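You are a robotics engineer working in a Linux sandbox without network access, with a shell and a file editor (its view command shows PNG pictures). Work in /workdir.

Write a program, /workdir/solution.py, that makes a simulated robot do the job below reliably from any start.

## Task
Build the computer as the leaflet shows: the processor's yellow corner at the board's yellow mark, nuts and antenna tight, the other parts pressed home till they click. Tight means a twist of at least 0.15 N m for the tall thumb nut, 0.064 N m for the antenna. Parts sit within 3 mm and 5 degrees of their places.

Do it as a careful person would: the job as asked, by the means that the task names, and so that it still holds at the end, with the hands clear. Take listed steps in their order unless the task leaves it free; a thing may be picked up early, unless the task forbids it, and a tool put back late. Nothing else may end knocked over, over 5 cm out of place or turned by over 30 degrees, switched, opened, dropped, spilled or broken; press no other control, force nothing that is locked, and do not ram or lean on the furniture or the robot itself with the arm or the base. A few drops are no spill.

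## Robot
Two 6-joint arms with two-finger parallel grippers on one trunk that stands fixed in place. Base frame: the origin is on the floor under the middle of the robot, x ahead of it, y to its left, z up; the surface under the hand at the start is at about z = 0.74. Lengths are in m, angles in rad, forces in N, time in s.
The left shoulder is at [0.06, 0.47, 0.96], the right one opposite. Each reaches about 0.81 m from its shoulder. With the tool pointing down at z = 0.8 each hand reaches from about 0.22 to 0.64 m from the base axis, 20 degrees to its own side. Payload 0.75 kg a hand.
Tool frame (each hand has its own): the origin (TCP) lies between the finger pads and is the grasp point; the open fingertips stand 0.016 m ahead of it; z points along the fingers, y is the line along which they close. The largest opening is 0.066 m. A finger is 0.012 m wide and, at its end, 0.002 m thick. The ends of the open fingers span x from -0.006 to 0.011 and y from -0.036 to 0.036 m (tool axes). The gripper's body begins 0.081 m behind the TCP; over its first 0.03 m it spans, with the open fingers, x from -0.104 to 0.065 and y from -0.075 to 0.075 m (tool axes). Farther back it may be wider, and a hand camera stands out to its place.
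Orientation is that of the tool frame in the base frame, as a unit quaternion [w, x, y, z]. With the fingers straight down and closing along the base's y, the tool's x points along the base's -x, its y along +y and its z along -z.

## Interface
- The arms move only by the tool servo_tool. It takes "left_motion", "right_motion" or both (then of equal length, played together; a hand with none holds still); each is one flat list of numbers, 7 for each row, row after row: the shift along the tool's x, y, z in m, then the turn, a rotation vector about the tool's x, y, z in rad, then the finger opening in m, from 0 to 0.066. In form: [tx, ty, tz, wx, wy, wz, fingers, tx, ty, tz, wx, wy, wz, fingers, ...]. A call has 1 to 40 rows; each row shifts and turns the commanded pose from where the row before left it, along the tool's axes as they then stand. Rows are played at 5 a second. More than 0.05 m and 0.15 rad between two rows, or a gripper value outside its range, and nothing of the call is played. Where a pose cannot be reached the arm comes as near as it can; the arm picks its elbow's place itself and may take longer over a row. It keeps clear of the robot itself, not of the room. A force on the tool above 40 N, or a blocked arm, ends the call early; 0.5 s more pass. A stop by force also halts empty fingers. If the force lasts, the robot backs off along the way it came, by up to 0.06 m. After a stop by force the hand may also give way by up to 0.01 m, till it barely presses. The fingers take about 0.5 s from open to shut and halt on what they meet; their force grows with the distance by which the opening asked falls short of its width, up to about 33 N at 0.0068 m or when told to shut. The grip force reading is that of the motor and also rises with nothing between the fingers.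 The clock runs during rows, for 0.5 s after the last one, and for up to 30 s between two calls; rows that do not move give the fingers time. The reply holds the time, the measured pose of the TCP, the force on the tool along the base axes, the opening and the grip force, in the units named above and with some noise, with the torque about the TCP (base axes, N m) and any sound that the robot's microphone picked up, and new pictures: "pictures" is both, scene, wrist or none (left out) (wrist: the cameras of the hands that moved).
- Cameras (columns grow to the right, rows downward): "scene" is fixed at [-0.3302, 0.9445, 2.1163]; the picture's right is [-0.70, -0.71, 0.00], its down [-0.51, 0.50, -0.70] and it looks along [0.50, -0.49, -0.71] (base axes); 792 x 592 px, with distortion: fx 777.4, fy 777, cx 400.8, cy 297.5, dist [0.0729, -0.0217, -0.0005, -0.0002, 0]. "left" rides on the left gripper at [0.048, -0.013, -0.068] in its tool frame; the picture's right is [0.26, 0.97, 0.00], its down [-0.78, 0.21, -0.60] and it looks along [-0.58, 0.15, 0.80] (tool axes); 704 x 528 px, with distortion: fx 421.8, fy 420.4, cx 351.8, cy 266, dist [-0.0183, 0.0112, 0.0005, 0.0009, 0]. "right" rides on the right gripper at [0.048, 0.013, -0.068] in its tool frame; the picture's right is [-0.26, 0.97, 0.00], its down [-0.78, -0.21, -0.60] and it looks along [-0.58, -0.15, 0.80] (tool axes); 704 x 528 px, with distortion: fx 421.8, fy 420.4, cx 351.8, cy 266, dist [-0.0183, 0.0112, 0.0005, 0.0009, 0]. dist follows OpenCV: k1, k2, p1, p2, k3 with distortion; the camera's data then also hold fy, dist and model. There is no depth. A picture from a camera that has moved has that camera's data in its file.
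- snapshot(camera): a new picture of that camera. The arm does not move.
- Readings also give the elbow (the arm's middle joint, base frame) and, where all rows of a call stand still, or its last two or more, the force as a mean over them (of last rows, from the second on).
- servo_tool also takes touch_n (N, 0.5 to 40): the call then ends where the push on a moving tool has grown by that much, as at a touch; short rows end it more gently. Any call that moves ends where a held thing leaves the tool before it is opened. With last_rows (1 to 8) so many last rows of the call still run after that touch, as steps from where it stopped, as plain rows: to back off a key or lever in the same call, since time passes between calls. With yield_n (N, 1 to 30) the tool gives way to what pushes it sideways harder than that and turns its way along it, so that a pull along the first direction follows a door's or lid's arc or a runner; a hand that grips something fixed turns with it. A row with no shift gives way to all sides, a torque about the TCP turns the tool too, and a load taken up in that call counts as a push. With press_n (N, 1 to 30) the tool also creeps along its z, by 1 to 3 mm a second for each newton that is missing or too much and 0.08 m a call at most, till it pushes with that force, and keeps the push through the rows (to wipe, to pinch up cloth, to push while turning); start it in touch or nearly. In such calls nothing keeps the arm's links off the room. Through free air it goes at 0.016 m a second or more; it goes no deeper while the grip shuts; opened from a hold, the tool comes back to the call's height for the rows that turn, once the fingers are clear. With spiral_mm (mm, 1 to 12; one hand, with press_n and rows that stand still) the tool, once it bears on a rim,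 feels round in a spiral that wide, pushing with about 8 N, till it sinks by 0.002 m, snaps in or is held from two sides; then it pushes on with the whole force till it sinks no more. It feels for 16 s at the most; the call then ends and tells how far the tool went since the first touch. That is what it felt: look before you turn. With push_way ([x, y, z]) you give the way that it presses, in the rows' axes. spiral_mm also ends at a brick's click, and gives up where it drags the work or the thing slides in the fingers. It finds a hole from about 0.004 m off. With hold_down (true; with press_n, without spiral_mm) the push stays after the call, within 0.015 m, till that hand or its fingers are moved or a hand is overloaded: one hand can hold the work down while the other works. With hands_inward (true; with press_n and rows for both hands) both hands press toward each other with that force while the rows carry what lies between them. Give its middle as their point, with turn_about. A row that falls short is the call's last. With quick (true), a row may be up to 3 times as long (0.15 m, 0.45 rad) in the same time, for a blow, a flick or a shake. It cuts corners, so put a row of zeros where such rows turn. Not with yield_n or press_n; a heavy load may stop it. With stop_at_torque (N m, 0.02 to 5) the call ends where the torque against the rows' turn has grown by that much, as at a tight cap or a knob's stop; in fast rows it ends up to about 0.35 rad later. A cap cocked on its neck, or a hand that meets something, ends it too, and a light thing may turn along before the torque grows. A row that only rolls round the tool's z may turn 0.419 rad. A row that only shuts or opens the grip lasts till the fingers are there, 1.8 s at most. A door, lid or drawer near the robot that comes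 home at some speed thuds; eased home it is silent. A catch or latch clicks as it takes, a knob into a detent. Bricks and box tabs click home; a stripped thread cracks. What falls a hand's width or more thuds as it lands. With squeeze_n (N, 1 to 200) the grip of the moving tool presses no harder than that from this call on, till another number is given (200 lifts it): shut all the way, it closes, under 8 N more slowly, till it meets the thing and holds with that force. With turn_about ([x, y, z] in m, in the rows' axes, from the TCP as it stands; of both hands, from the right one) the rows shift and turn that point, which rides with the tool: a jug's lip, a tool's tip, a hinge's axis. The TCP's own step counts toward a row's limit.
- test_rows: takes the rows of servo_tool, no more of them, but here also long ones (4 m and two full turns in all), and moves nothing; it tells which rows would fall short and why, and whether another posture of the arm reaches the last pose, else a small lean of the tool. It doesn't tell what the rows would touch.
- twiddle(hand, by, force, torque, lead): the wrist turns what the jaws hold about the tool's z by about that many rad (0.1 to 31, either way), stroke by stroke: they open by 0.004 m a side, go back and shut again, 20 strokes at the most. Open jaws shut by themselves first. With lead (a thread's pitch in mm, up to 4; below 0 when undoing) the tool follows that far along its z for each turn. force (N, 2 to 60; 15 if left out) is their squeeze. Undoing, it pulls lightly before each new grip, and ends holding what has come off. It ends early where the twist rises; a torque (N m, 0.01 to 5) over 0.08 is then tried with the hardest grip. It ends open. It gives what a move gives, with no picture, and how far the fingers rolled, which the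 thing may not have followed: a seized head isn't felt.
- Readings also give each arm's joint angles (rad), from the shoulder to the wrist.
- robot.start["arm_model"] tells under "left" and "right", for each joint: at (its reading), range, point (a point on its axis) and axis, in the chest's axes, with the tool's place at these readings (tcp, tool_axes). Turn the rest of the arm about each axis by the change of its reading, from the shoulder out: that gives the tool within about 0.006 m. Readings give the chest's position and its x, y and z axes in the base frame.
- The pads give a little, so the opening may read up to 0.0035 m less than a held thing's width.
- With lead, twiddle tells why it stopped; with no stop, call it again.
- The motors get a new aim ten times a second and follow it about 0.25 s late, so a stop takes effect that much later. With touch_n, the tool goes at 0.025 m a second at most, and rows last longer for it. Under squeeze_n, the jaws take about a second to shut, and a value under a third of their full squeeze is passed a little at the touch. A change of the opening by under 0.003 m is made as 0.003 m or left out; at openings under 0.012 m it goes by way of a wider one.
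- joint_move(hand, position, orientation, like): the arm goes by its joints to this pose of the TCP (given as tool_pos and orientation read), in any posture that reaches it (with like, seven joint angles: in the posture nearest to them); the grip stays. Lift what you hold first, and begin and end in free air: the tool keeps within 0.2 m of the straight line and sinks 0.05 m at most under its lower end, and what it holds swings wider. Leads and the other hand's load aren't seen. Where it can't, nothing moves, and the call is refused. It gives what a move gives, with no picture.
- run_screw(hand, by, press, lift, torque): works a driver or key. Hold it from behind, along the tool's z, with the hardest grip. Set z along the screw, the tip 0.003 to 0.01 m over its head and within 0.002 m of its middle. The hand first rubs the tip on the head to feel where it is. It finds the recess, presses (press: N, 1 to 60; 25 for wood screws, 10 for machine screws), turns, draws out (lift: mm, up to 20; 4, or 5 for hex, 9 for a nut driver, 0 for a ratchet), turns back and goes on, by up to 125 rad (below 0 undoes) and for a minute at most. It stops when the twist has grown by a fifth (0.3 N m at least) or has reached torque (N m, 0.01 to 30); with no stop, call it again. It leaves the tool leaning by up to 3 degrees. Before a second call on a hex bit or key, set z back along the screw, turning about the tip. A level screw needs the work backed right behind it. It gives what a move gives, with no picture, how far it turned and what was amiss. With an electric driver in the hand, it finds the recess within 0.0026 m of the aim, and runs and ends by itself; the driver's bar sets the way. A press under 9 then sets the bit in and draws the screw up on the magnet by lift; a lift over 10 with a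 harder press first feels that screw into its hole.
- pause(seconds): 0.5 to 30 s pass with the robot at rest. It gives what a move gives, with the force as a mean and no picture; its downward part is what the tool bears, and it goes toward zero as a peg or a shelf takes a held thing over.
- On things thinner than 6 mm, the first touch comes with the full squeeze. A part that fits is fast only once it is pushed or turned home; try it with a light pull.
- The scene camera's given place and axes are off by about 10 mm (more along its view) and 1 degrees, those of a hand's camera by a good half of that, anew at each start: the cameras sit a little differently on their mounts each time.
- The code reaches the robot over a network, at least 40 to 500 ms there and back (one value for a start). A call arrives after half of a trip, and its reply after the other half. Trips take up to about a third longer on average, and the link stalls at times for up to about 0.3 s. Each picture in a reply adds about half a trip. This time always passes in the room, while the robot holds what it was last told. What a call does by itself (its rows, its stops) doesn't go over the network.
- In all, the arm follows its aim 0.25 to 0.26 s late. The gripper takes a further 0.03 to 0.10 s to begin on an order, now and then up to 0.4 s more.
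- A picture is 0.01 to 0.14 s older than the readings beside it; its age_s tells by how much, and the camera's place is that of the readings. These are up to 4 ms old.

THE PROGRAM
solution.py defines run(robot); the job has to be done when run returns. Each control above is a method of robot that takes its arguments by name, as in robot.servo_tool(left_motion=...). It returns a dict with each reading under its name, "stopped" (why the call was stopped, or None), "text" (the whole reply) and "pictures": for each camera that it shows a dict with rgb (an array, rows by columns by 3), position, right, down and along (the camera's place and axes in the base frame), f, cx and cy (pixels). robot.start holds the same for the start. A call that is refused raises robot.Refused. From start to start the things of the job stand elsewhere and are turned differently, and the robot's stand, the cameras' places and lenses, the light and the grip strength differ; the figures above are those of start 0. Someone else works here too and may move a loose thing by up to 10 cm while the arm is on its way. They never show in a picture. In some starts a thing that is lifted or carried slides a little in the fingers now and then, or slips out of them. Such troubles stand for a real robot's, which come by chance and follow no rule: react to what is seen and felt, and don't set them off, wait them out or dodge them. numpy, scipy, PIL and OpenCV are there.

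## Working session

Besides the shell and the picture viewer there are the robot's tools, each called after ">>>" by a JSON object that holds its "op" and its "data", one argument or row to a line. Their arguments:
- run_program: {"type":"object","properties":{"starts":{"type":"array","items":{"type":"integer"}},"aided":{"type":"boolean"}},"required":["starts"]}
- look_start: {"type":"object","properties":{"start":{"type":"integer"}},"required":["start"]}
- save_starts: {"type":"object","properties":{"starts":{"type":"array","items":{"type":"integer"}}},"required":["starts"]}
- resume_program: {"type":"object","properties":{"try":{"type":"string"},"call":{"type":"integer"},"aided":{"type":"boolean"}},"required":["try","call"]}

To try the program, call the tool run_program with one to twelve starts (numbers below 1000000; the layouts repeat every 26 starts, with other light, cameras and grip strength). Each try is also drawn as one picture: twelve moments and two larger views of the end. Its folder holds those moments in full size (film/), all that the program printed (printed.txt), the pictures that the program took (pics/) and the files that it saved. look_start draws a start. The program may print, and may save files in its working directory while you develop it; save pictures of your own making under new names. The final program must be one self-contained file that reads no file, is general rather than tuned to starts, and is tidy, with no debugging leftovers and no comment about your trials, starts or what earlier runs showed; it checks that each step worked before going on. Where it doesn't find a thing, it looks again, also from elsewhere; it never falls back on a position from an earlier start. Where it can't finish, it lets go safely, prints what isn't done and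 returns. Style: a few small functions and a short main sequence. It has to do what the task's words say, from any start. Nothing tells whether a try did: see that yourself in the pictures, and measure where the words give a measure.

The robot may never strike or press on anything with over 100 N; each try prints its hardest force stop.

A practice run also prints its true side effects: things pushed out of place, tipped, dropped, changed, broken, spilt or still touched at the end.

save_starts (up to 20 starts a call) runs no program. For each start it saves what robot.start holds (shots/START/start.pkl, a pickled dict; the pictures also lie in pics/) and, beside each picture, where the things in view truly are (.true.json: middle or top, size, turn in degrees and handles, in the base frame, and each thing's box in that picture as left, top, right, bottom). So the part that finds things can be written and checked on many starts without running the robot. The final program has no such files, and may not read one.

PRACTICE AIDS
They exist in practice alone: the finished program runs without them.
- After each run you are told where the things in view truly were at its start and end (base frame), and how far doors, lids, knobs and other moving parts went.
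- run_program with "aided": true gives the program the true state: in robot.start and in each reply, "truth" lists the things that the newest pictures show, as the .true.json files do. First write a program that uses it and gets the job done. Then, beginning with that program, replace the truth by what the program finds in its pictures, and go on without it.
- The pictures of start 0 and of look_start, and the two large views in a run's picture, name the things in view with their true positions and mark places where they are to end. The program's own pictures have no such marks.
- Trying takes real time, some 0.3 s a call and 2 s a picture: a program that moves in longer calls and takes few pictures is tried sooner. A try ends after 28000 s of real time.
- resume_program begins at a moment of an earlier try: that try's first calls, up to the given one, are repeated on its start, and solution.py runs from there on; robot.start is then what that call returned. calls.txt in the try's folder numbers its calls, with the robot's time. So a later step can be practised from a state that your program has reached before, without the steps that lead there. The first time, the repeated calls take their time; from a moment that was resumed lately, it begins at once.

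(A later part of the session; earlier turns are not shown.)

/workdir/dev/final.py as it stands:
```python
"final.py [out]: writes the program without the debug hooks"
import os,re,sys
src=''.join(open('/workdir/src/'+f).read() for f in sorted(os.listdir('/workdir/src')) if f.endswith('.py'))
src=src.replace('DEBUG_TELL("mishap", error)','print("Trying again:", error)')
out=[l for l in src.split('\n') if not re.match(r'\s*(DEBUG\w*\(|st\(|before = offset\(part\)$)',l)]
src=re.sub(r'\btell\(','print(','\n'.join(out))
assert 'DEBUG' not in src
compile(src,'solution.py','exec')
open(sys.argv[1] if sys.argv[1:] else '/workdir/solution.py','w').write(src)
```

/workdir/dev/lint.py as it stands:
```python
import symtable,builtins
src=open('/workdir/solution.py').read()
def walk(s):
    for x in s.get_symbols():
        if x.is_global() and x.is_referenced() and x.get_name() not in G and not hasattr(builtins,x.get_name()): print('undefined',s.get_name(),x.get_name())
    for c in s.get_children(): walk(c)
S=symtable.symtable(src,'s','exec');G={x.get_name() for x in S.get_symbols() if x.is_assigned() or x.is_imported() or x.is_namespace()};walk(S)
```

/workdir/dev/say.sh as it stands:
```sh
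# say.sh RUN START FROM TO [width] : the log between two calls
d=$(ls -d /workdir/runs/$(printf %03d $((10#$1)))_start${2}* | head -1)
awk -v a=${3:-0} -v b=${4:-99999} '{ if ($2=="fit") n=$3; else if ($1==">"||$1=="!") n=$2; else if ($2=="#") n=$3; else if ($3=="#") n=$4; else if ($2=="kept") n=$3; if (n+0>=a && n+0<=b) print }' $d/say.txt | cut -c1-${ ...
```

>>> {"op": "run_program", "data": {
  "starts": [1004,347,348,349,350,351,352,353,354,355,356,357],
  "aided": true
}}

```text
start 1004: the program ran to its end; ended at 1819 s after 960 calls; force stops 0; side effects: none; picture: runs/068_start1004/film.png
truly, at the start (base frame, m): processor middle [0.714, 0.256, 0.759], turned -68.0 degrees; cooler middle [0.696, 0.418, 0.754], turned -106.0 degrees; tall thumb nut middle [0.445, 0.539, 0.76], turned -90.0 degrees; tall thumb nut middle [0.379, 0.415, 0.76], turned -106.0 degrees; cooler fan middle [0.691, 0.538, 0.748], turned -54.0 degrees; red memory stick middle [0.49, 0.392, 0.763], turned -87.0 degrees; white memory stick middle [0.488, 0.43, 0.763], turned -87.0 degrees; white memory stick middle [0.492, 0.354, 0.763], turned -87.0 degrees; red memory stick middle [0.494, 0.316, 0.763], turned -87.0 degrees; graphics card middle [0.665, -0.224, 0.782], turned -92.0 degrees; sound card middle [0.615, -0.222, 0.773], turned -92.0 degrees; teal drive middle [0.5, -0.106, 0.794], turned -94.0 degrees; teal drive middle [0.497, -0.154, 0.794], turned -94.0 degrees; purple heat sink middle [0.429, -0.245, 0.748], turned -121.0 degrees; yellow flash stick middle [0.349, -0.09, 0.77], turned -127.0 degrees; antenna middle [0.313, -0.138, 0.801], turned -127.0 degrees
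truly, at the end (base frame, m): cooler middle [0.432, 0.143, 0.783], turned -90.0 degrees; tall thumb nut middle [0.387, 0.142, 0.793], turned 139.0 degrees; tall thumb nut middle [0.479, 0.142, 0.793], turned -28.0 degrees; cooler fan middle [0.432, 0.143, 0.805], turned -180.0 degrees; red memory stick middle [0.431, 0.223, 0.779], turned -90.0 degrees; white memory stick middle [0.431, 0.2, 0.778], turned -90.0 degrees; white memory stick middle [0.432, 0.084, 0.778], turned -90.0 degrees; red memory stick middle [0.432, 0.061, 0.778], turned -89.0 degrees; graphics card middle [0.331, 0.161, 0.798], turned -89.0 degrees; sound card middle [0.283, 0.177, 0.788], turned -89.0 degrees; teal drive middle [0.454, 0.006, 0.801], turned -90.0 degrees; teal drive middle [0.454, -0.025, 0.801], turned -90.0 degrees; purple heat sink middle [0.312, 0.045, 0.768], turned 90.0 degrees; yellow flash stick middle [0.354, -0.013, 0.778], turned -90.0 degrees; antenna middle [0.294, -0.014, 0.808], turned -131.0 degrees; memory holder middle [0.481, 0.375, 0.75], turned -86.0 degrees
260 mishap I have lost the thumb nut
The computer is built.
calls 960 pictures 229 clock 1819.1 cpu 92

start 347: the program ran to its end; ended at 1940 s after 1048 calls; force stops 0; side effects: none; picture: runs/068_start347/film.png
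truly, at the start (base frame, m): processor middle [0.73, 0.291, 0.759], turned -88.0 degrees; cooler middle [0.789, 0.381, 0.754], turned -78.0 degrees; tall thumb nut middle [0.484, 0.494, 0.76], turned -85.0 degrees; tall thumb nut middle [0.46, 0.424, 0.76], turned -92.0 degrees; cooler fan middle [0.679, 0.48, 0.748], turned -78.0 degrees; red memory stick middle [0.564, 0.346, 0.763], turned -91.0 degrees; white memory stick middle [0.564, 0.384, 0.763], turned -91.0 degrees; white memory stick middle [0.563, 0.308, 0.763], turned -91.0 degrees; red memory stick middle [0.563, 0.27, 0.763], turned -91.0 degrees; graphics card middle [0.698, -0.264, 0.782], turned -84.0 degrees; sound card middle [0.648, -0.269, 0.773], turned -84.0 degrees; teal drive middle [0.551, -0.159, 0.794], turned -96.0 degrees; teal drive middle [0.546, -0.206, 0.794], turned -96.0 degrees; purple heat sink middle [0.558, -0.299, 0.748], turned -97.0 degrees; yellow flash stick middle [0.351, -0.155, 0.77], turned -73.0 degrees; antenna middle [0.368, -0.213, 0.801], turned -73.0 degrees
truly, at the end (base frame, m): cooler middle [0.447, 0.096, 0.783], turned -89.0 degrees; tall thumb nut middle [0.493, 0.097, 0.793], turned 36.0 degrees; tall thumb nut middle [0.401, 0.095, 0.793], turned -180.0 degrees; cooler fan middle [0.447, 0.096, 0.805], turned -179.0 degrees; red memory stick middle [0.443, 0.177, 0.778], turned -88.0 degrees; white memory stick middle [0.443, 0.154, 0.778], turned -89.0 degrees; white memory stick middle [0.446, 0.038, 0.778], turned -88.0 degrees; red memory stick middle [0.447, 0.015, 0.778], turned -88.0 degrees; graphics card middle [0.344, 0.113, 0.798], turned -88.0 degrees; sound card middle [0.296, 0.127, 0.789], turned -88.0 degrees; teal drive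 middle [0.47, -0.04, 0.801], turned -88.0 degrees; teal drive middle [0.471, -0.071, 0.801], turned -88.0 degrees; purple heat sink middle [0.327, -0.003, 0.768], turned -88.0 degrees; yellow flash stick middle [0.371, -0.061, 0.777], turned -89.0 degrees; antenna middle [0.311, -0.062, 0.808], turned -71.0 degrees; antenna holder middle [0.356, -0.187, 0.751], turned -73.0 degrees
151 mishap I have lost the thumb nut
The computer is built.
calls 1048 pictures 244 clock 1939.5 cpu 100

start 348: the program ran to its end; ended at 1987 s after 999 calls; force stops 0; side effects: none; picture: runs/068_start348/film.png
truly, at the start (base frame, m): processor middle [0.688, 0.318, 0.759], turned -108.0 degrees; cooler middle [0.614, 0.418, 0.754], turned -73.0 degrees; tall thumb nut middle [0.586, 0.553, 0.76], turned -116.0 degrees; tall thumb nut middle [0.508, 0.526, 0.76], turned -107.0 degrees; cooler fan middle [0.655, 0.54, 0.748], turned -69.0 degrees; red memory stick middle [0.433, 0.417, 0.763], turned -91.0 degrees; white memory stick middle [0.434, 0.455, 0.763], turned -91.0 degrees; white memory stick middle [0.432, 0.379, 0.763], turned -91.0 degrees; red memory stick middle [0.431, 0.341, 0.763], turned -91.0 degrees; graphics card middle [0.636, -0.218, 0.782], turned -87.0 degrees; sound card middle [0.587, -0.221, 0.773], turned -87.0 degrees; teal drive middle [0.49, -0.11, 0.794], turned -92.0 degrees; teal drive middle [0.489, -0.158, 0.794], turned -92.0 degrees; purple heat sink middle [0.486, -0.27, 0.748], turned -78.0 degrees; yellow flash stick middle [0.317, -0.028, 0.77], turned -104.0 degrees; antenna middle [0.303, -0.086, 0.801], turned -104.0 degrees
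truly, at the end (base frame, m): cooler middle [0.392, 0.154, 0.783], turned -93.0 degrees; tall thumb nut middle [0.347, 0.155, 0.793], turned 163.0 degrees; tall thumb nut middle [0.439, 0.152, 0.793], turned -148.0 degrees; cooler fan middle [0.392, 0.154, 0.805], turned -92.0 degrees; red memory stick middle [0.394, 0.235, 0.778], turned -92.0 degrees; white memory stick middle [0.393, 0.212, 0.778], turned -92.0 degrees; white memory stick middle [0.389, 0.096, 0.778], turned -92.0 degrees; red memory stick middle [0.388, 0.073, 0.778], turned -92.0 degrees; graphics card middle [0.292, 0.178, 0.798], turned -92.0 degrees; sound card middle [0.245, 0.195, 0.789], turned -93.0 degrees; teal drive middle [0.408, 0.017, 0.801], turned -92.0 degrees; teal drive middle [0.406, -0.014, 0.801], turned -92.0 degrees; purple heat sink middle [0.267, 0.063, 0.768], turned 88.0 degrees; yellow flash stick middle [0.307, 0.002, 0.777], turned -93.0 degrees; antenna middle [0.247, 0.004, 0.808], turned -151.0 degrees; memory holder middle [0.431, 0.398, 0.75], turned -91.0 degrees
The computer is built.
calls 999 pictures 235 clock 1986.9 cpu 85

start 349: the program ran to its end; ended at 2125 s after 993 calls; force stops 0; side effects: none; picture: runs/068_start349/film.png
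truly, at the start (base frame, m): processor middle [0.573, 0.242, 0.759], turned -92.0 degrees; cooler middle [0.609, 0.324, 0.754], turned -77.0 degrees; tall thumb nut middle [0.467, 0.442, 0.76], turned -88.0 degrees; tall thumb nut middle [0.499, 0.392, 0.76], turned -86.0 degrees; cooler fan middle [0.703, 0.437, 0.748], turned -92.0 degrees; red memory stick middle [0.45, 0.298, 0.763], turned -91.0 degrees; white memory stick middle [0.451, 0.336, 0.763], turned -91.0 degrees; white memory stick middle [0.45, 0.26, 0.763], turned -91.0 degrees; red memory stick middle [0.449, 0.222, 0.763], turned -91.0 degrees; graphics card middle [0.682, -0.328, 0.782], turned -91.0 degrees; sound card middle [0.633, -0.327, 0.773], turned -91.0 degrees; teal drive middle [0.513, -0.224, 0.794], turned -84.0 degrees; teal drive middle [0.518, -0.271, 0.794], turned -84.0 degrees; purple heat sink middle [0.397, -0.284, 0.748], turned -91.0 degrees; yellow flash stick middle [0.365, -0.158, 0.77], turned -90.0 degrees; antenna middle [0.365, -0.218, 0.801], turned -90.0 degrees
truly, at the end (base frame, m): cooler middle [0.402, 0.047, 0.783], turned -90.0 degrees; tall thumb nut middle [0.357, 0.046, 0.793], turned 108.0 degrees; tall thumb nut middle [0.449, 0.046, 0.793], turned -16.0 degrees; cooler fan middle [0.402, 0.047, 0.805], turned -89.0 degrees; red memory stick middle [0.401, 0.127, 0.778], turned -90.0 degrees; white memory stick middle [0.401, 0.104, 0.778], turned -90.0 degrees; white memory stick middle [0.401, -0.012, 0.778], turned 91.0 degrees; red memory stick middle [0.401, -0.035, 0.779], turned 91.0 degrees; graphics card middle [0.3, 0.065, 0.798], turned -90.0 degrees; sound card middle [0.253, 0.08, 0.788], turned -89.0 degrees; teal drive middle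 [0.423, -0.09, 0.801], turned -90.0 degrees; teal drive middle [0.424, -0.121, 0.801], turned -90.0 degrees; purple heat sink middle [0.281, -0.051, 0.768], turned -89.0 degrees; yellow flash stick middle [0.324, -0.11, 0.777], turned -91.0 degrees; antenna middle [0.264, -0.11, 0.808], turned -97.0 degrees; memory holder middle [0.447, 0.28, 0.75], turned -91.0 degrees
295 mishap I have lost the thumb nut
The computer is built.
calls 993 pictures 234 clock 2125.1 cpu 83

start 350: the program ran to its end; ended at 2119 s after 1097 calls; force stops 0; side effects: none; picture: runs/068_start350/film.png
truly, at the start (base frame, m): processor middle [0.588, 0.275, 0.759], turned -104.0 degrees; cooler middle [0.762, 0.348, 0.754], turned -55.0 degrees; tall thumb nut middle [0.643, 0.406, 0.76], turned -60.0 degrees; tall thumb nut middle [0.557, 0.491, 0.76], turned -92.0 degrees; cooler fan middle [0.687, 0.505, 0.748], turned -119.0 degrees; red memory stick middle [0.425, 0.344, 0.763], turned -67.0 degrees; white memory stick middle [0.41, 0.379, 0.763], turned -67.0 degrees; white memory stick middle [0.44, 0.309, 0.763], turned -67.0 degrees; red memory stick middle [0.455, 0.274, 0.763], turned -67.0 degrees; graphics card middle [0.68, -0.238, 0.782], turned -104.0 degrees; sound card middle [0.631, -0.226, 0.773], turned -104.0 degrees; teal drive middle [0.508, -0.173, 0.794], turned -79.0 degrees; teal drive middle [0.516, -0.221, 0.794], turned -79.0 degrees; purple heat sink middle [0.509, -0.292, 0.748], turned -75.0 degrees; yellow flash stick middle [0.397, -0.186, 0.77], turned -111.0 degrees; antenna middle [0.376, -0.242, 0.801], turned -111.0 degrees
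truly, at the end (base frame, m): cooler middle [0.439, 0.096, 0.783], turned -89.0 degrees; tall thumb nut middle [0.393, 0.094, 0.793], turned 141.0 degrees; tall thumb nut middle [0.485, 0.096, 0.793], turned -145.0 degrees; cooler fan middle [0.439, 0.096, 0.805], turned -180.0 degrees; red memory stick middle [0.436, 0.176, 0.778], turned -89.0 degrees; white memory stick middle [0.436, 0.153, 0.778], turned -89.0 degrees; white memory stick middle [0.439, 0.037, 0.778], turned 92.0 degrees; red memory stick middle [0.439, 0.014, 0.779], turned 92.0 degrees; graphics card middle [0.337, 0.113, 0.798], turned -88.0 degrees; sound card middle [0.289, 0.127, 0.788], turned -89.0 degrees; teal drive middle [0.462, -0.041, 0.801], turned -89.0 degrees; teal drive middle [0.463, -0.072, 0.801], turned -89.0 degrees; purple heat sink middle [0.319, -0.003, 0.768], turned -89.0 degrees; yellow flash stick middle [0.362, -0.062, 0.777], turned -90.0 degrees; antenna middle [0.302, -0.063, 0.808], turned -82.0 degrees; memory holder middle [0.429, 0.327, 0.75], turned -67.0 degrees
815 mishap I have lost the heat sink
983 mishap the fingers do not get round the graphics card
The computer is built.
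calls 1097 pictures 239 clock 2118.6 cpu 92

start 351: the program ran to its end; ended at 2277 s after 1097 calls; force stops 0; side effects: none; picture: runs/068_start351/film.png
truly, at the start (base frame, m): processor middle [0.685, 0.243, 0.759], turned -111.0 degrees; cooler middle [0.732, 0.33, 0.754], turned -101.0 degrees; tall thumb nut middle [0.631, 0.393, 0.76], turned -60.0 degrees; tall thumb nut middle [0.61, 0.302, 0.76], turned -124.0 degrees; cooler fan middle [0.776, 0.436, 0.748], turned -95.0 degrees; red memory stick middle [0.498, 0.303, 0.763], turned -86.0 degrees; white memory stick middle [0.495, 0.341, 0.763], turned -86.0 degrees; white memory stick middle [0.501, 0.265, 0.763], turned -86.0 degrees; red memory stick middle [0.504, 0.227, 0.763], turned -86.0 degrees; graphics card middle [0.707, -0.326, 0.782], turned -95.0 degrees; sound card middle [0.658, -0.321, 0.773], turned -95.0 degrees; teal drive middle [0.543, -0.23, 0.794], turned -81.0 degrees; teal drive middle [0.55, -0.278, 0.794], turned -81.0 degrees; purple heat sink middle [0.491, -0.362, 0.748], turned -70.0 degrees; yellow flash stick middle [0.385, -0.131, 0.77], turned -121.0 degrees; antenna middle [0.355, -0.182, 0.801], turned -121.0 degrees
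truly, at the end (base frame, m): cooler middle [0.424, 0.069, 0.783], turned -89.0 degrees; tall thumb nut middle [0.577, 0.033, 0.749], turned 98.0 degrees; tall thumb nut middle [0.378, 0.069, 0.793], turned -175.0 degrees; cooler fan middle [0.424, 0.069, 0.805], turned -89.0 degrees; red memory stick middle [0.422, 0.151, 0.778], turned -90.0 degrees; white memory stick middle [0.422, 0.128, 0.778], turned -89.0 degrees; white memory stick middle [0.423, 0.012, 0.778], turned -89.0 degrees; red memory stick middle [0.423, -0.011, 0.779], turned -89.0 degrees; graphics card middle [0.322, 0.089, 0.798], turned -89.0 degrees; sound card middle [0.274, 0.104, 0.788], turned -89.0 degrees; teal drive middle [0.445, -0.066, 0.801], turned -90.0 degrees; teal drive middle [0.446, -0.097, 0.801], turned -89.0 degrees; purple heat sink middle [0.303, -0.027, 0.768], turned -89.0 degrees; yellow flash stick middle [0.345, -0.086, 0.778], turned -90.0 degrees; antenna middle [0.285, -0.086, 0.808], turned -131.0 degrees; memory holder middle [0.495, 0.286, 0.75], turned -85.0 degrees
243 mishap the fingers have slipped off the thumb nut
272 mishap the fingers have slipped off the thumb nut
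300 mishap the fingers have slipped off the thumb nut
325 mishap the fingers have slipped off the thumb nut
357 mishap the fingers have slipped off the thumb nut
387 mishap the fingers have slipped off the thumb nut
SKIP thumb nut the fingers have slipped off the thumb nut
Not done: thumb nut
calls 1097 pictures 244 clock 2277.2 cpu 90

start 352: the program ran to its end; ended at 2196 s after 1044 calls; force stops 0; side effects: none; picture: runs/068_start352/film.png
truly, at the start (base frame, m): processor middle [0.625, 0.292, 0.759], turned -88.0 degrees; cooler middle [0.733, 0.331, 0.754], turned -89.0 degrees; tall thumb nut middle [0.582, 0.396, 0.76], turned -104.0 degrees; tall thumb nut middle [0.446, 0.402, 0.76], turned -102.0 degrees; cooler fan middle [0.652, 0.438, 0.748], turned -73.0 degrees; red memory stick middle [0.466, 0.295, 0.763], turned -102.0 degrees; white memory stick middle [0.474, 0.332, 0.763], turned -102.0 degrees; white memory stick middle [0.458, 0.258, 0.763], turned -102.0 degrees; red memory stick middle [0.45, 0.221, 0.763], turned -102.0 degrees; graphics card middle [0.683, -0.291, 0.782], turned -71.0 degrees; sound card middle [0.637, -0.307, 0.773], turned -71.0 degrees; teal drive middle [0.519, -0.23, 0.794], turned -107.0 degrees; teal drive middle [0.505, -0.276, 0.794], turned -107.0 degrees; purple heat sink middle [0.493, -0.388, 0.748], turned -111.0 degrees; yellow flash stick middle [0.343, -0.097, 0.77], turned -105.0 degrees; antenna middle [0.328, -0.155, 0.801], turned -105.0 degrees
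truly, at the end (base frame, m): cooler middle [0.421, 0.067, 0.783], turned -91.0 degrees; tall thumb nut middle [0.376, 0.068, 0.793], turned 179.0 degrees; tall thumb nut middle [0.468, 0.065, 0.793], turned 92.0 degrees; cooler fan middle [0.421, 0.067, 0.805], turned -91.0 degrees; red memory stick middle [0.422, 0.148, 0.779], turned -92.0 degrees; white memory stick middle [0.422, 0.125, 0.778], turned -92.0 degrees; white memory stick middle [0.418, 0.009, 0.778], turned 89.0 degrees; red memory stick middle [0.417, -0.014, 0.779], turned 88.0 degrees; graphics card middle [0.32, 0.09, 0.798], turned -91.0 degrees; sound card middle [0.274, 0.107, 0.788], turned -91.0 degrees; teal drive middle [0.437, -0.101, 0.801], turned -91.0 degrees; teal drive middle [0.438, -0.07, 0.801], turned -92.0 degrees; purple heat sink middle [0.297, -0.025, 0.768], turned -92.0 degrees; yellow flash stick middle [0.337, -0.086, 0.777], turned -92.0 degrees; antenna middle [0.277, -0.084, 0.808], turned -83.0 degrees; memory holder middle [0.455, 0.28, 0.75], turned -101.0 degrees
94 mishap the board has not come along
The computer is built.
calls 1044 pictures 240 clock 2195.9 cpu 88

start 353: the program ran to its end; ended at 1860 s after 1042 calls; force stops 0; side effects: none; picture: runs/068_start353/film.png
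truly, at the start (base frame, m): processor middle [0.649, 0.233, 0.759], turned -113.0 degrees; cooler middle [0.674, 0.324, 0.754], turned -98.0 degrees; tall thumb nut middle [0.508, 0.45, 0.76], turned -105.0 degrees; tall thumb nut middle [0.51, 0.407, 0.76], turned -53.0 degrees; cooler fan middle [0.743, 0.438, 0.748], turned -58.0 degrees; red memory stick middle [0.515, 0.284, 0.763], turned -87.0 degrees; white memory stick middle [0.513, 0.322, 0.763], turned -87.0 degrees; white memory stick middle [0.517, 0.246, 0.763], turned -87.0 degrees; red memory stick middle [0.519, 0.208, 0.763], turned -87.0 degrees; graphics card middle [0.734, -0.275, 0.782], turned -86.0 degrees; sound card middle [0.684, -0.278, 0.773], turned -86.0 degrees; teal drive middle [0.581, -0.222, 0.794], turned -79.0 degrees; teal drive middle [0.59, -0.269, 0.794], turned -79.0 degrees; purple heat sink middle [0.45, -0.284, 0.748], turned -101.0 degrees; yellow flash stick middle [0.351, -0.181, 0.77], turned -74.0 degrees; antenna middle [0.367, -0.239, 0.801], turned -74.0 degrees
truly, at the end (base frame, m): cooler middle [0.393, 0.047, 0.783], turned -89.0 degrees; tall thumb nut middle [0.347, 0.046, 0.793], turned 16.0 degrees; tall thumb nut middle [0.439, 0.047, 0.793], turned 176.0 degrees; cooler fan middle [0.393, 0.047, 0.805], turned -88.0 degrees; red memory stick middle [0.39, 0.127, 0.779], turned -89.0 degrees; white memory stick middle [0.39, 0.104, 0.778], turned -89.0 degrees; white memory stick middle [0.392, -0.012, 0.778], turned -89.0 degrees; red memory stick middle [0.392, -0.035, 0.778], turned -89.0 degrees; graphics card middle [0.29, 0.065, 0.798], turned -89.0 degrees; sound card middle [0.243, 0.079, 0.788], turned -89.0 degrees; teal drive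 middle [0.415, -0.089, 0.801], turned -89.0 degrees; teal drive middle [0.416, -0.12, 0.801], turned -89.0 degrees; purple heat sink middle [0.273, -0.052, 0.768], turned -89.0 degrees; yellow flash stick middle [0.316, -0.11, 0.777], turned -89.0 degrees; antenna middle [0.256, -0.111, 0.808], turned -143.0 degrees; antenna holder middle [0.355, -0.213, 0.751], turned -76.0 degrees
290 mishap I have lost the thumb nut
The computer is built.
calls 1042 pictures 254 clock 1860.5 cpu 94

start 354: the program ran to its end; ended at 1959 s after 1019 calls; force stops 0; side effects: none; picture: runs/068_start354/film.png
truly, at the start (base frame, m): processor middle [0.714, 0.256, 0.759], turned -68.0 degrees; cooler middle [0.696, 0.418, 0.754], turned -106.0 degrees; tall thumb nut middle [0.445, 0.539, 0.76], turned -90.0 degrees; tall thumb nut middle [0.379, 0.415, 0.76], turned -106.0 degrees; cooler fan middle [0.691, 0.538, 0.748], turned -54.0 degrees; red memory stick middle [0.49, 0.392, 0.763], turned -87.0 degrees; white memory stick middle [0.488, 0.43, 0.763], turned -87.0 degrees; white memory stick middle [0.492, 0.354, 0.763], turned -87.0 degrees; red memory stick middle [0.494, 0.316, 0.763], turned -87.0 degrees; graphics card middle [0.665, -0.224, 0.782], turned -92.0 degrees; sound card middle [0.615, -0.222, 0.773], turned -92.0 degrees; teal drive middle [0.5, -0.106, 0.794], turned -94.0 degrees; teal drive middle [0.497, -0.154, 0.794], turned -94.0 degrees; purple heat sink middle [0.429, -0.245, 0.748], turned -121.0 degrees; yellow flash stick middle [0.349, -0.09, 0.77], turned -127.0 degrees; antenna middle [0.313, -0.138, 0.801], turned -127.0 degrees
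truly, at the end (base frame, m): cooler middle [0.432, 0.144, 0.783], turned -89.0 degrees; tall thumb nut middle [0.387, 0.143, 0.793], turned -153.0 degrees; tall thumb nut middle [0.479, 0.144, 0.793], turned -34.0 degrees; cooler fan middle [0.432, 0.144, 0.805], turned -180.0 degrees; red memory stick middle [0.43, 0.225, 0.778], turned -90.0 degrees; white memory stick middle [0.43, 0.202, 0.778], turned -90.0 degrees; white memory stick middle [0.432, 0.086, 0.778], turned -89.0 degrees; red memory stick middle [0.432, 0.063, 0.779], turned -89.0 degrees; graphics card middle [0.33, 0.162, 0.798], turned -89.0 degrees; sound card middle [0.282, 0.177, 0.788], turned -89.0 degrees; teal drive middle [0.455, 0.008, 0.801], turned -90.0 degrees; teal drive middle [0.455, -0.023, 0.801], turned -90.0 degrees; purple heat sink middle [0.312, 0.046, 0.768], turned 90.0 degrees; yellow flash stick middle [0.355, -0.012, 0.777], turned -90.0 degrees; antenna middle [0.295, -0.013, 0.808], turned -112.0 degrees; memory holder middle [0.486, 0.375, 0.75], turned -87.0 degrees
89 mishap the fingers have missed the processor
400 mishap I have lost the fan
The computer is built.
calls 1019 pictures 241 clock 1959.2 cpu 95

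start 355: the program ran to its end; ended at 1870 s after 1015 calls; force stops 0; side effects: none; picture: runs/068_start355/film.png
truly, at the start (base frame, m): processor middle [0.567, 0.31, 0.759], turned -113.0 degrees; cooler middle [0.77, 0.352, 0.754], turned -75.0 degrees; tall thumb nut middle [0.495, 0.499, 0.76], turned -104.0 degrees; tall thumb nut middle [0.601, 0.446, 0.76], turned -93.0 degrees; cooler fan middle [0.659, 0.387, 0.748], turned -83.0 degrees; red memory stick middle [0.368, 0.349, 0.763], turned -64.0 degrees; white memory stick middle [0.352, 0.383, 0.763], turned -64.0 degrees; white memory stick middle [0.385, 0.315, 0.763], turned -64.0 degrees; red memory stick middle [0.401, 0.28, 0.763], turned -64.0 degrees; graphics card middle [0.661, -0.257, 0.782], turned -89.0 degrees; sound card middle [0.611, -0.258, 0.773], turned -89.0 degrees; teal drive middle [0.524, -0.132, 0.794], turned -90.0 degrees; teal drive middle [0.524, -0.18, 0.794], turned -90.0 degrees; purple heat sink middle [0.378, -0.304, 0.748], turned -125.0 degrees; yellow flash stick middle [0.299, -0.091, 0.77], turned -67.0 degrees; antenna middle [0.322, -0.146, 0.801], turned -67.0 degrees
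truly, at the end (base frame, m): cooler middle [0.44, 0.096, 0.783], turned -90.0 degrees; tall thumb nut middle [0.487, 0.096, 0.793], turned -80.0 degrees; tall thumb nut middle [0.395, 0.095, 0.793], turned -178.0 degrees; cooler fan middle [0.44, 0.096, 0.805], turned -180.0 degrees; red memory stick middle [0.438, 0.176, 0.778], turned -89.0 degrees; white memory stick middle [0.439, 0.153, 0.778], turned 91.0 degrees; white memory stick middle [0.44, 0.037, 0.778], turned 91.0 degrees; red memory stick middle [0.44, 0.014, 0.778], turned 91.0 degrees; graphics card middle [0.338, 0.114, 0.798], turned -89.0 degrees; sound card middle [0.29, 0.129, 0.788], turned -89.0 degrees; teal drive middle [0.463, -0.071, 0.801], turned -89.0 degrees; teal drive middle [0.463, -0.04, 0.801], turned -90.0 degrees; purple heat sink middle [0.32, -0.002, 0.768], turned 91.0 degrees; yellow flash stick middle [0.363, -0.061, 0.777], turned -90.0 degrees; antenna middle [0.303, -0.061, 0.808], turned 27.0 degrees; memory holder middle [0.373, 0.335, 0.75], turned -64.0 degrees
147 mishap the fingers do not get round the cooler
192 mishap I have lost the thumb nut
The computer is built.
calls 1015 pictures 231 clock 1869.8 cpu 91

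start 356: the program ran to its end; ended at 1824 s after 994 calls; force stops 0; side effects: none; picture: runs/068_start356/film.png
truly, at the start (base frame, m): processor middle [0.662, 0.287, 0.759], turned -95.0 degrees; cooler middle [0.718, 0.366, 0.754], turned -89.0 degrees; tall thumb nut middle [0.64, 0.497, 0.76], turned -106.0 degrees; tall thumb nut middle [0.625, 0.448, 0.76], turned -69.0 degrees; cooler fan middle [0.743, 0.471, 0.748], turned -93.0 degrees; red memory stick middle [0.501, 0.343, 0.763], turned -101.0 degrees; white memory stick middle [0.508, 0.38, 0.763], turned -101.0 degrees; white memory stick middle [0.493, 0.306, 0.763], turned -101.0 degrees; red memory stick middle [0.486, 0.268, 0.763], turned -101.0 degrees; graphics card middle [0.698, -0.23, 0.782], turned -97.0 degrees; sound card middle [0.649, -0.223, 0.773], turned -97.0 degrees; teal drive middle [0.545, -0.155, 0.794], turned -86.0 degrees; teal drive middle [0.548, -0.202, 0.794], turned -86.0 degrees; purple heat sink middle [0.442, -0.197, 0.748], turned -69.0 degrees; yellow flash stick middle [0.368, -0.112, 0.77], turned -109.0 degrees; antenna middle [0.348, -0.169, 0.801], turned -109.0 degrees
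truly, at the end (base frame, m): cooler middle [0.444, 0.092, 0.783], turned -89.0 degrees; tall thumb nut middle [0.49, 0.091, 0.793], turned -147.0 degrees; tall thumb nut middle [0.398, 0.09, 0.793], turned -137.0 degrees; cooler fan middle [0.444, 0.092, 0.805], turned -90.0 degrees; red memory stick middle [0.441, 0.172, 0.778], turned -89.0 degrees; white memory stick middle [0.442, 0.149, 0.778], turned -89.0 degrees; white memory stick middle [0.443, 0.033, 0.778], turned 91.0 degrees; red memory stick middle [0.443, 0.01, 0.779], turned 91.0 degrees; graphics card middle [0.342, 0.109, 0.798], turned -89.0 degrees; sound card middle [0.294, 0.124, 0.788], turned -89.0 degrees; teal drive middle [0.466, -0.045, 0.801], turned -89.0 degrees; teal drive middle [0.466, -0.076, 0.801], turned -89.0 degrees; purple heat sink middle [0.323, -0.007, 0.768], turned -89.0 degrees; yellow flash stick middle [0.366, -0.065, 0.777], turned -90.0 degrees; antenna middle [0.306, -0.066, 0.808], turned -103.0 degrees; memory holder middle [0.492, 0.325, 0.75], turned -101.0 degrees
The computer is built.
calls 994 pictures 230 clock 1823.8 cpu 92

start 357: the program ran to its end; ended at 1926 s after 1041 calls; force stops 0; side effects: none; picture: runs/068_start357/film.png
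truly, at the start (base frame, m): processor middle [0.607, 0.332, 0.759], turned -111.0 degrees; cooler middle [0.661, 0.44, 0.754], turned -94.0 degrees; tall thumb nut middle [0.447, 0.55, 0.76], turned -80.0 degrees; tall thumb nut middle [0.499, 0.495, 0.76], turned -82.0 degrees; cooler fan middle [0.641, 0.554, 0.748], turned -74.0 degrees; red memory stick middle [0.45, 0.37, 0.763], turned -89.0 degrees; white memory stick middle [0.449, 0.408, 0.763], turned -89.0 degrees; white memory stick middle [0.451, 0.332, 0.763], turned -89.0 degrees; red memory stick middle [0.452, 0.294, 0.763], turned -89.0 degrees; graphics card middle [0.653, -0.232, 0.782], turned -86.0 degrees; sound card middle [0.604, -0.236, 0.773], turned -86.0 degrees; teal drive middle [0.503, -0.093, 0.794], turned -86.0 degrees; teal drive middle [0.507, -0.141, 0.794], turned -86.0 degrees; purple heat sink middle [0.516, -0.226, 0.748], turned -111.0 degrees; yellow flash stick middle [0.351, -0.112, 0.77], turned -105.0 degrees; antenna middle [0.336, -0.17, 0.801], turned -105.0 degrees
truly, at the end (base frame, m): cooler middle [0.431, 0.146, 0.783], turned -89.0 degrees; tall thumb nut middle [0.385, 0.145, 0.793], turned -147.0 degrees; tall thumb nut middle [0.477, 0.146, 0.793], turned -121.0 degrees; cooler fan middle [0.431, 0.146, 0.805], turned -89.0 degrees; red memory stick middle [0.428, 0.226, 0.778], turned -89.0 degrees; white memory stick middle [0.428, 0.203, 0.778], turned -89.0 degrees; white memory stick middle [0.43, 0.087, 0.778], turned 91.0 degrees; red memory stick middle [0.43, 0.064, 0.778], turned 91.0 degrees; graphics card middle [0.328, 0.164, 0.798], turned -89.0 degrees; sound card middle [0.28, 0.179, 0.788], turned -89.0 degrees; teal drive middle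 [0.453, 0.01, 0.801], turned -89.0 degrees; teal drive middle [0.453, -0.021, 0.801], turned -89.0 degrees; purple heat sink middle [0.31, 0.048, 0.768], turned -89.0 degrees; yellow flash stick middle [0.353, -0.011, 0.777], turned -90.0 degrees; antenna middle [0.293, -0.011, 0.808], turned -98.0 degrees; memory holder middle [0.446, 0.354, 0.75], turned -89.0 degrees
The computer is built.
calls 1041 pictures 268 clock 1925.5 cpu 88
```

```bash
cd /workdir; bash dev/say.sh 068 351 150 300 175 | grep -v " fit \|travel\|recognise\|^haul" | head -70
```

```text
shut # 154 p [722.4 333.4 771. ] lag [-1.  0. -1.  3. -0.  0.] F [-10.2   1.7   2.3] gap 55.6
shut # 155 p [722.4 333.4 771. ] lag [-1. -0. -0.  3. -1.  0.] F [-8.8  1.7  2.9] gap 55.6
== kept 160 picked cooler t 323.1
   . watch 19
  > 164 [ 3.7  1.6 44.3  0.2 -0.5  0.5] [ 2.9  1.9 42.5  0.7 -0.7  0.3] 0.69 F [-0.2  2.2  1.9] true z 70 [-3.5  0.5 -0.2] 1
  > 166 [ 0.3 -0.7 18.3  0.3  0.1  0.3] [-0.  -0.5 17.5  0.3  0.3  0.4] 0.71 F [ 1.1 -2.5  2.3] true z 46 [-3.   1.  -0.2] 0
  > 171 [-1.2  1.1 14.4  0.5  0.2  0.3] [-1.   1.1 14.7  0.4  0.2  0.6] 0.69 F [-1.6  3.9  0.7] true z 43 [-3.   0.5 -1.1] 0
  > 175 [-1.4 -0.1  7.1 -0.2  0.4  0.6] [-1.6  0.3  6.5 -0.1  0.4  0.7] 0.7 F [-0.3  0.6  1. ] true z 35 [-3.2  0.6 -0.3] 0
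press 5 # 176 p [414.9  71.9 801.3] lag [ 1. 16.  9. -7. -9.  4.] F [-2.3  0.8  8.4] gap 55.6
  > 177 [-0.9  0.4 -0.1 -0.1  0.3  0.7] [-0.4  0.3  0.   0.   0.2  0.6] 0.68 F [-0.9  0.8 10. ] true z 29 [-2.3  0.7 -0.7] 0
  > 181 [-0.1  0.2  0.2 -0.2  0.1  0.9] [-0.6  0.5  0.1  0.9  0.3  0.9] 0.89 F [-0.9  1.6 -6.4] true z 29 [-3.7  0.6 -0.6] 0
== kept 181 placed cooler t 374.8
   . ===== thumb nut
   . plan [ -2.6   0.   44.3   0.  -15.    0. ] -30.0 [-0.14  0.81  1.27  0.02  0.8  -0.21] [-0.79  0.75  1.26  0.05  0.87 -0.34]
   . at grip [ 0.1  0.   0.4 -0.   0.4 -0.2]
shut # 199 p [624.8 393.6 782.8] lag [ -1. -25.  -1.   1.  -1.   0.] F [-1.2  1.2  0.1] gap 19.7
shut # 200 p [625.3 393.4 783.5] lag [ -0. -24.   1.  -1.  -2.   0.] F [-0.9  0.4  0. ] gap 19.7
== kept 204 picked thumb nut t 418.9
   . watch 28
  > 207 [ 1.2  3.2 45.8  0.9 -0.3  0.1] [ 2.8  2.2 45.7  0.9 -0.2 -0. ] 0.65 F [ 2.7 -2.4 -2. ] true z 79 [-2.9 -0.1 -1.1] 1
  > 209 [ 2.9 -0.9 15.5  0.2 -0.4 -0.2] [ 2.3 -0.4 15.2  0.5  0.  -0.1] 0.63 F [ 3.4 -2.6  4.4] true z 48 [-3.8 -0.  -1.6] 1
  > 214 [-1.3  0.9 11.7  0.1  0.6 -0.2] [-0.7  0.8 12.4  0.1  0.2 -0.1] 0.68 F [-3.4  2.5 -4.4] true z 45 [-2.7  0.5 -0.4] 0
  > 220 [-0.5 -0.4  5.1 -0.3 -0.   0.4] [-0.2 -0.1  5.3 -0.1  0.1  0.4] 0.68 F [-7.6  6.5  4.4] true z 39 [-4.1  0.5 -1.5] 0
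   . stroke 5.39 0.0045 0.0197 ('true z 42',)
   . stroke 5.397 0.0036 0.0 ('true z -8',)
243 mishap the fingers have slipped off the thumb nut
== kept 243 mishap  t 502.5
   . plan [ -2.6   0.   44.3   0.  -15.    0. ] -30.0 [-0.79  0.74  1.26  0.06  0.88 -0.35] [-0.79  0.75  1.26  0.06  0.87 -0.35]
   . at grip [-0.   0.4  0.3 -0.1  0.2  0.3]
   . stroke 5.399 0.0036 0.0 ('true z -8',)
272 mishap the fingers have slipped off the thumb nut
== kept 272 mishap  t 556.3
   . plan [ -2.6   0.   44.3   0.  -15.    0. ] -30.0 [-0.79  0.74  1.26  0.06  0.88 -0.35] [-0.79  0.75  1.26  0.06  0.87 -0.35]
   . at grip [-0.1  0.5  1.1 -0.1  0.1  0.1]
   . stroke 5.397 0.0036 0.0 ('true z -8',)
300 mishap the fingers have slipped off the thumb nut
== kept 300 mishap  t 608.2
   . plan [ -2.6   0.   44.3   0.  -15.    0. ] -30.0 [-0.79  0.74  1.26  0.06  0.88 -0.35] [-0.79  0.75  1.26  0.06  0.87 -0.35]
```

```bash
cd /workdir && python3 dev/final.py && python3 dev/lint.py; cmp solution.py dev/final_067.py && echo same; wc -l solution.py; ls src dev | head -100
```

```text
same
1879 solution.py
dev:
ba0.py
base0.py
base1.py
bl.pkl
board.pkl
cal0.py
cal1.pkl
cal1.py
cal2.py
cam.py
debug.py
dry.py
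ed.py
ends.py
fake.py
final.py
final_067.py
fing.pkl
fing0.py
fing2.pkl
fr.py
fr2.py
fr3.py
gpupicks.py
holds.py
ims.py
kin.py
landed.py
landed61.pkl
landsheet.py
lay.pkl
lay.py
leans.py
ledge.py
lg.py
lib.py
lint.py
m
make.py
mant.py
mboard.py
mboard2.py
mboard3.py
mcard.py
mchip.py
mchip2.py
mchip3.py
mfing.py
mflash.py
mpart.py
msink.py
obs_board.pkl
p4.py
p5.py
pics.py
plan_plot.py
plang.py
plans.py
plot.py
po.py
racks.py
reach0.py
refit.py
refit2.py
replay.py
s.png
s1000.png
s1005.png
s2.png
say.sh
setup0.py
shares.py
sheet.py
slid.py
sp.py
state.py
steps.py
t.py
t2.py
t3.sh
tau.py
tb.py
tcal.py
tcal2.py
tpo.py
watches.py
world.py
worst.py
wstats.py
x1.py
x10.py
x11.py
x12.py
x13.py
x2.py
x3.py
x4.py
x5.py
x6.py
```

```bash
cd /workdir && cat src/k_fitting.py
```

```text
# ---------------------------------------------------------------- putting parts in

PITCH, FRICTION = 1 * MM, 0.06


def over(part, height):
    """The tool's pose with the part that far over its seat."""
    return up(part.world.board.pose() @ part.seat, height) @ inv(part.local)


def offset(part):
    return inv(part.world.board.pose() @ part.seat) @ part.pose()


def inspect(part):
    """Looks at a part and the board with both hands' cameras; gives the part's height over its seat."""
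    desk, other = part.world, part.world.other(part.arm)
    before = offset(part)
    views = desk.views(other, part.arm) if norm((other.pose() - part.pose())[:3, 3]) < 0.3 else desk.views(part.arm)
    if not desk.fit(desk.board, *views):
        raise Lost(desk.board)
    share = desk.fit(part, *views)
    DEBUG_SEEN(part, part.seat, before, share)
    if not share:
        raise Failed("I have lost sight of the " + part.name)
    return offset(part)[2, 3]


def askew(part):
    return norm(offset(part)[:2, 3]) > 3 * MM or offset(part)[2, 2] < np.cos(7 * DEG)


def inside(part):
    """Tells whether a part that was set down has gone below the rim of its seat."""
    height, aside = inspect(part), norm(offset(part)[:2, 3])
    if part.depth > 4 * MM:
        return height < part.depth - 1.5 * MM and not askew(part)
    return height < part.depth - 1.2 * MM and not askew(part) or part.clicks and aside < 0.8 * MM or part.world.clicked


def enter(part, attempt):
    """Lines the held part up with its seat and lowers it in; where it lands on the rim, feels for the way in."""
    arm, foot = part.arm, part.local[:3, 3]
    arm.glide(over(part, part.depth + 0.004), 0.006)
    for height in (2.5 * MM, 1.5 * MM):
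        inspect(part)
        arm.steer(over(part, part.depth + height), foot, 0.35 * MM, 0.8 * MM)
    arm.bear(over(part, max(0, part.depth - 5 * MM)), 3, foot)
    if inside(part):
        return True
    if norm(offset(part)[:2, 3]) > 2 * MM or part is part.world.chip or not attempt and not part.clicks:
        return False
    arm.feel_about(2 + attempt / 3)
    return inside(part)


def press(part):
    """Pushes a part down its seat, and harder and harder till it clicks; tells whether it is home."""
    arm, foot = part.arm, part.local[:3, 3]
    for _ in range(6):
        if offset(part)[2, 3] > 7 * MM:
            arm.bear(over(part, offset(part)[2, 3] - 5 * MM), 4, foot)
            inspect(part)
    if offset(part)[2, 3] > 8.5 * MM:
        return False
    for force in (5, 11, 17, 22, 27, 32) if part.clicks else [5]:
        if not part.world.clicked:
            arm.bear(over(part, 0), force, foot)
            st("press %d" % force, arm)
    return part.world.clicked if part.clicks else inspect(part) < 1.5 * MM


def regrip(part):
    """Opens, winds the wrist back and grips a screwed part again, round its axis."""
    arm, top = part.arm, part.pose() @ shift(z=part.height + TIP[2]) @ pointing(0)

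    def centre(within):
        arm.steer(top @ turn(Z, yaw_of(inv(top) @ arm.pose())) @ shift(-MM), TIP * Z, within, 1.6 * within)

    arm.bear(arm.pose())
    arm.fingers(part.width + 0.01)
    centre(2.5 * MM)
    arm.roll(-2.7, rest=1)
    centre(0.6 * MM)
    arm.fingers(0)


def tighten(part):
    """Turns on in small steps; tells whether the wrist felt more than the twist that is needed."""
    arm, felt = part.arm, [0.0, 0.0]
    while len(felt) < 12 and sorted(felt)[-2] < 1.2 * part.twist + FRICTION and arm.gap > part.width - 3 * MM:
        reply = arm.roll(arm.q[5] + arm.lag[5] + 0.45 * part.twist, rest=3, touching=True)
        felt.append(-links(arm.shoulder, arm.q)[0][:3, 2] @ reply[arm.name + "_torque"])
    DEBUG_SAY("twists", np.round(felt, 2), arm.gap)
    return sorted(felt)[-2] > part.twist + FRICTION


def screw(part):
    """Runs a part down its thread, stroke by stroke and slowly toward the end, until the wrist feels the twist that it needs."""
    arm, height, stalled, limit = part.arm, offset(part)[2, 3], False, max(0.7 * part.twist, 0.07)
    park(arm.world.other(arm))
    for _ in range(20):
        part.put(arm.world.board, up(part.seat, height), spread(0.5, 0.5))
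        regrip(part)
        start, reply = arm.q[5], arm.roll(2.7, 0.145 if stalled or height < 2 * MM else 0.4, stop_at_torque=limit, rest=1)
        height = max(0.0, height - (arm.q[5] - start) / (2 * np.pi) * PITCH)
        DEBUG_SAY("stroke", arm.q[5] - start, height, arm.gap, true_of(arm.world, part)[:1])
        tight = reply["stopped"] and stalled and arm.q[5] - start < 2 and (limit > part.twist or tighten(part))
        if arm.gap < part.width - 4 * MM:
            raise Failed("the fingers have slipped off the " + part.name)
        if tight:
            return part.put(arm.world.board, part.seat, spread(0.5, 0.5))
        stalled = bool(reply["stopped"])
    raise Failed("the " + part.name + " does not get tight")


def let_go(part, onto):
    arm = part.arm
    arm.bear(arm.pose())
    hang(part, onto, spread(0.7, 1))
    arm.fingers(max(part.width, arm.gap) + 0.012)
    arm.glide(up(arm.pose(), part.summit() - apply(arm.pose(), TIP)[2] + 0.02))


def put_back(part):
    """Sets a held part down where it came from."""
    arm, desk, (parent, local) = part.arm, part.world, part.origin
    travel(arm, up(parent.pose() @ local @ inv(part.local), 0.04))
    if parent is not desk.top:
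        desk.fit(parent, *desk.views(arm))
    place = parent.pose() @ local @ inv(part.local)
    arm.steer(up(place, 0.025), part.local[:3, 3])
    arm.bear(place, 2, part.local[:3, 3])
    if (arm.pose() - place)[2, 3] > 4 * MM:
        arm.feel_about(3)
    let_go(part, parent)


def any_grips(part):
    """Grips from all round a fallen part, just clear of what it lies on, with their cost and the width held."""
    arm, T, top = part.arm, part.pose(), part.shape.high[2]
    floor, heights = apply(T, part.shape.corners)[:, 2].min(), (min(part.height + PAD, 0.87 * top), 0.4 * top)
    for height, heading in itertools.product(heights, np.arange(0, 360, 90 if part.turns else 15) * DEG):
        width = np.ptp(part.section(height - PAD, height + PAD) @ rot(Z * heading)[:, 1])
        clearance = Clearance(arm, [part], opening(width - 8 * MM))
        for angle in np.arange(-180, 180, 5) * DEG if width < OPEN - 3 * MM else ():
            tool = T @ shift(z=height) @ pointing(heading, angle) @ shift(z=PAD - TIP[2])
            tips = apply(tool, [TIP + (x, y, 0) for x in (-7.5 * MM, 7 * MM) for y in (-width / 2, width / 2)])
            tool = up(tool, max(0, floor + 0.5 * MM - tips[:, 2].min()))
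            room = clearance(arm.angles(tool)) if from_above(tool) and arm.reaches(tool) else -1
            if room > -4 * MM:
                cost = strain(arm, tool, 0.05) + 2 * tool[2, 1] ** 2 + 0.3 * tool[2, 2] - 1000 * min(room, 0)
                yield cost + 3 * sum(norm(rotvec(inv(missed) @ tool)) < 0.35 for missed in part.misses), inv(T) @ tool, width


def set_downs(part):
    """Poses of the tool over a free spot near the arm, with the strain at each."""
    arm = part.arm
    spots = [on_table(x, y * arm.sign, 0) for x in np.arange(0.32, 0.56, 0.02) for y in np.arange(0.1, 0.52, 0.02)]
    spot = max(spots, key=lambda T: min(elbow_room(part, T), 0.07) - 0.15 * norm(T[:2, 3] - (0.44, 0.32 * arm.sign)))
    downs = [up(spot, 0.03) @ pointing(heading * DEG, lean * DEG) for heading in range(0, 360, 30) for lean in range(-50, 61, 5)]
    return [(strain(arm, T, 0.05), T) for T in downs]


def turn_over(part):
    """Takes a fallen part anyhow and sets it down on a free spot, as nearly upright as the hand can; tells whether it could."""
    arm, room = part.arm, Clearance(part.arm, [part], OPEN)
    options = [(cost + more + 8 * tilt_of(T @ inv(grip)), grip, width, T @ inv(grip))
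               for (cost, grip, width), (more, T) in itertools.product(any_grips(part), set_downs(part))]
    for cost, grip, width, place in sorted(options, key=lambda option: option[0]):
        place = up(place, TABLE_Z - apply(place, part.shape.corners)[:, 2].min())
        if cost < np.inf and arm.reaches(place @ grip) and room(arm.angles(place @ grip)) > 0:
            DEBUG_SAY("turn over", cost, show(part.pose() @ grip), "width", width, "to", show(place), tilt_of(place) / DEG, show(place @ grip))
            part.origin = part.world.top, place
            pick(part, grip, width)
            put_back(part)
            find_fallen(part)
            return True
    return False


def mount(part):
    """Carries the held part to its seat and, with the other hand's camera watching, puts it in."""
    arm, desk = part.arm, part.world
    part.mounts += 1
    travel(arm, over(part, part.depth + 0.032))
    watch(desk.other(arm), part, up(desk.board.pose() @ part.seat, part.depth), 5 * (part.mounts - 1))
    inspect(part)
    desk.clicked = False
    if not any(enter(part, attempt) and (part.twist or press(part)) for attempt in range(5)):
        raise Failed("the " + part.name + " does not go in")


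def check(part):
    """Looks whether a part has stayed in its seat after the fingers let go."""
    part.done = False
    if inspect(part) > 2.6 * MM or askew(part):
        raise Failed("the " + part.name + " does not sit right")
    part.done = True
```

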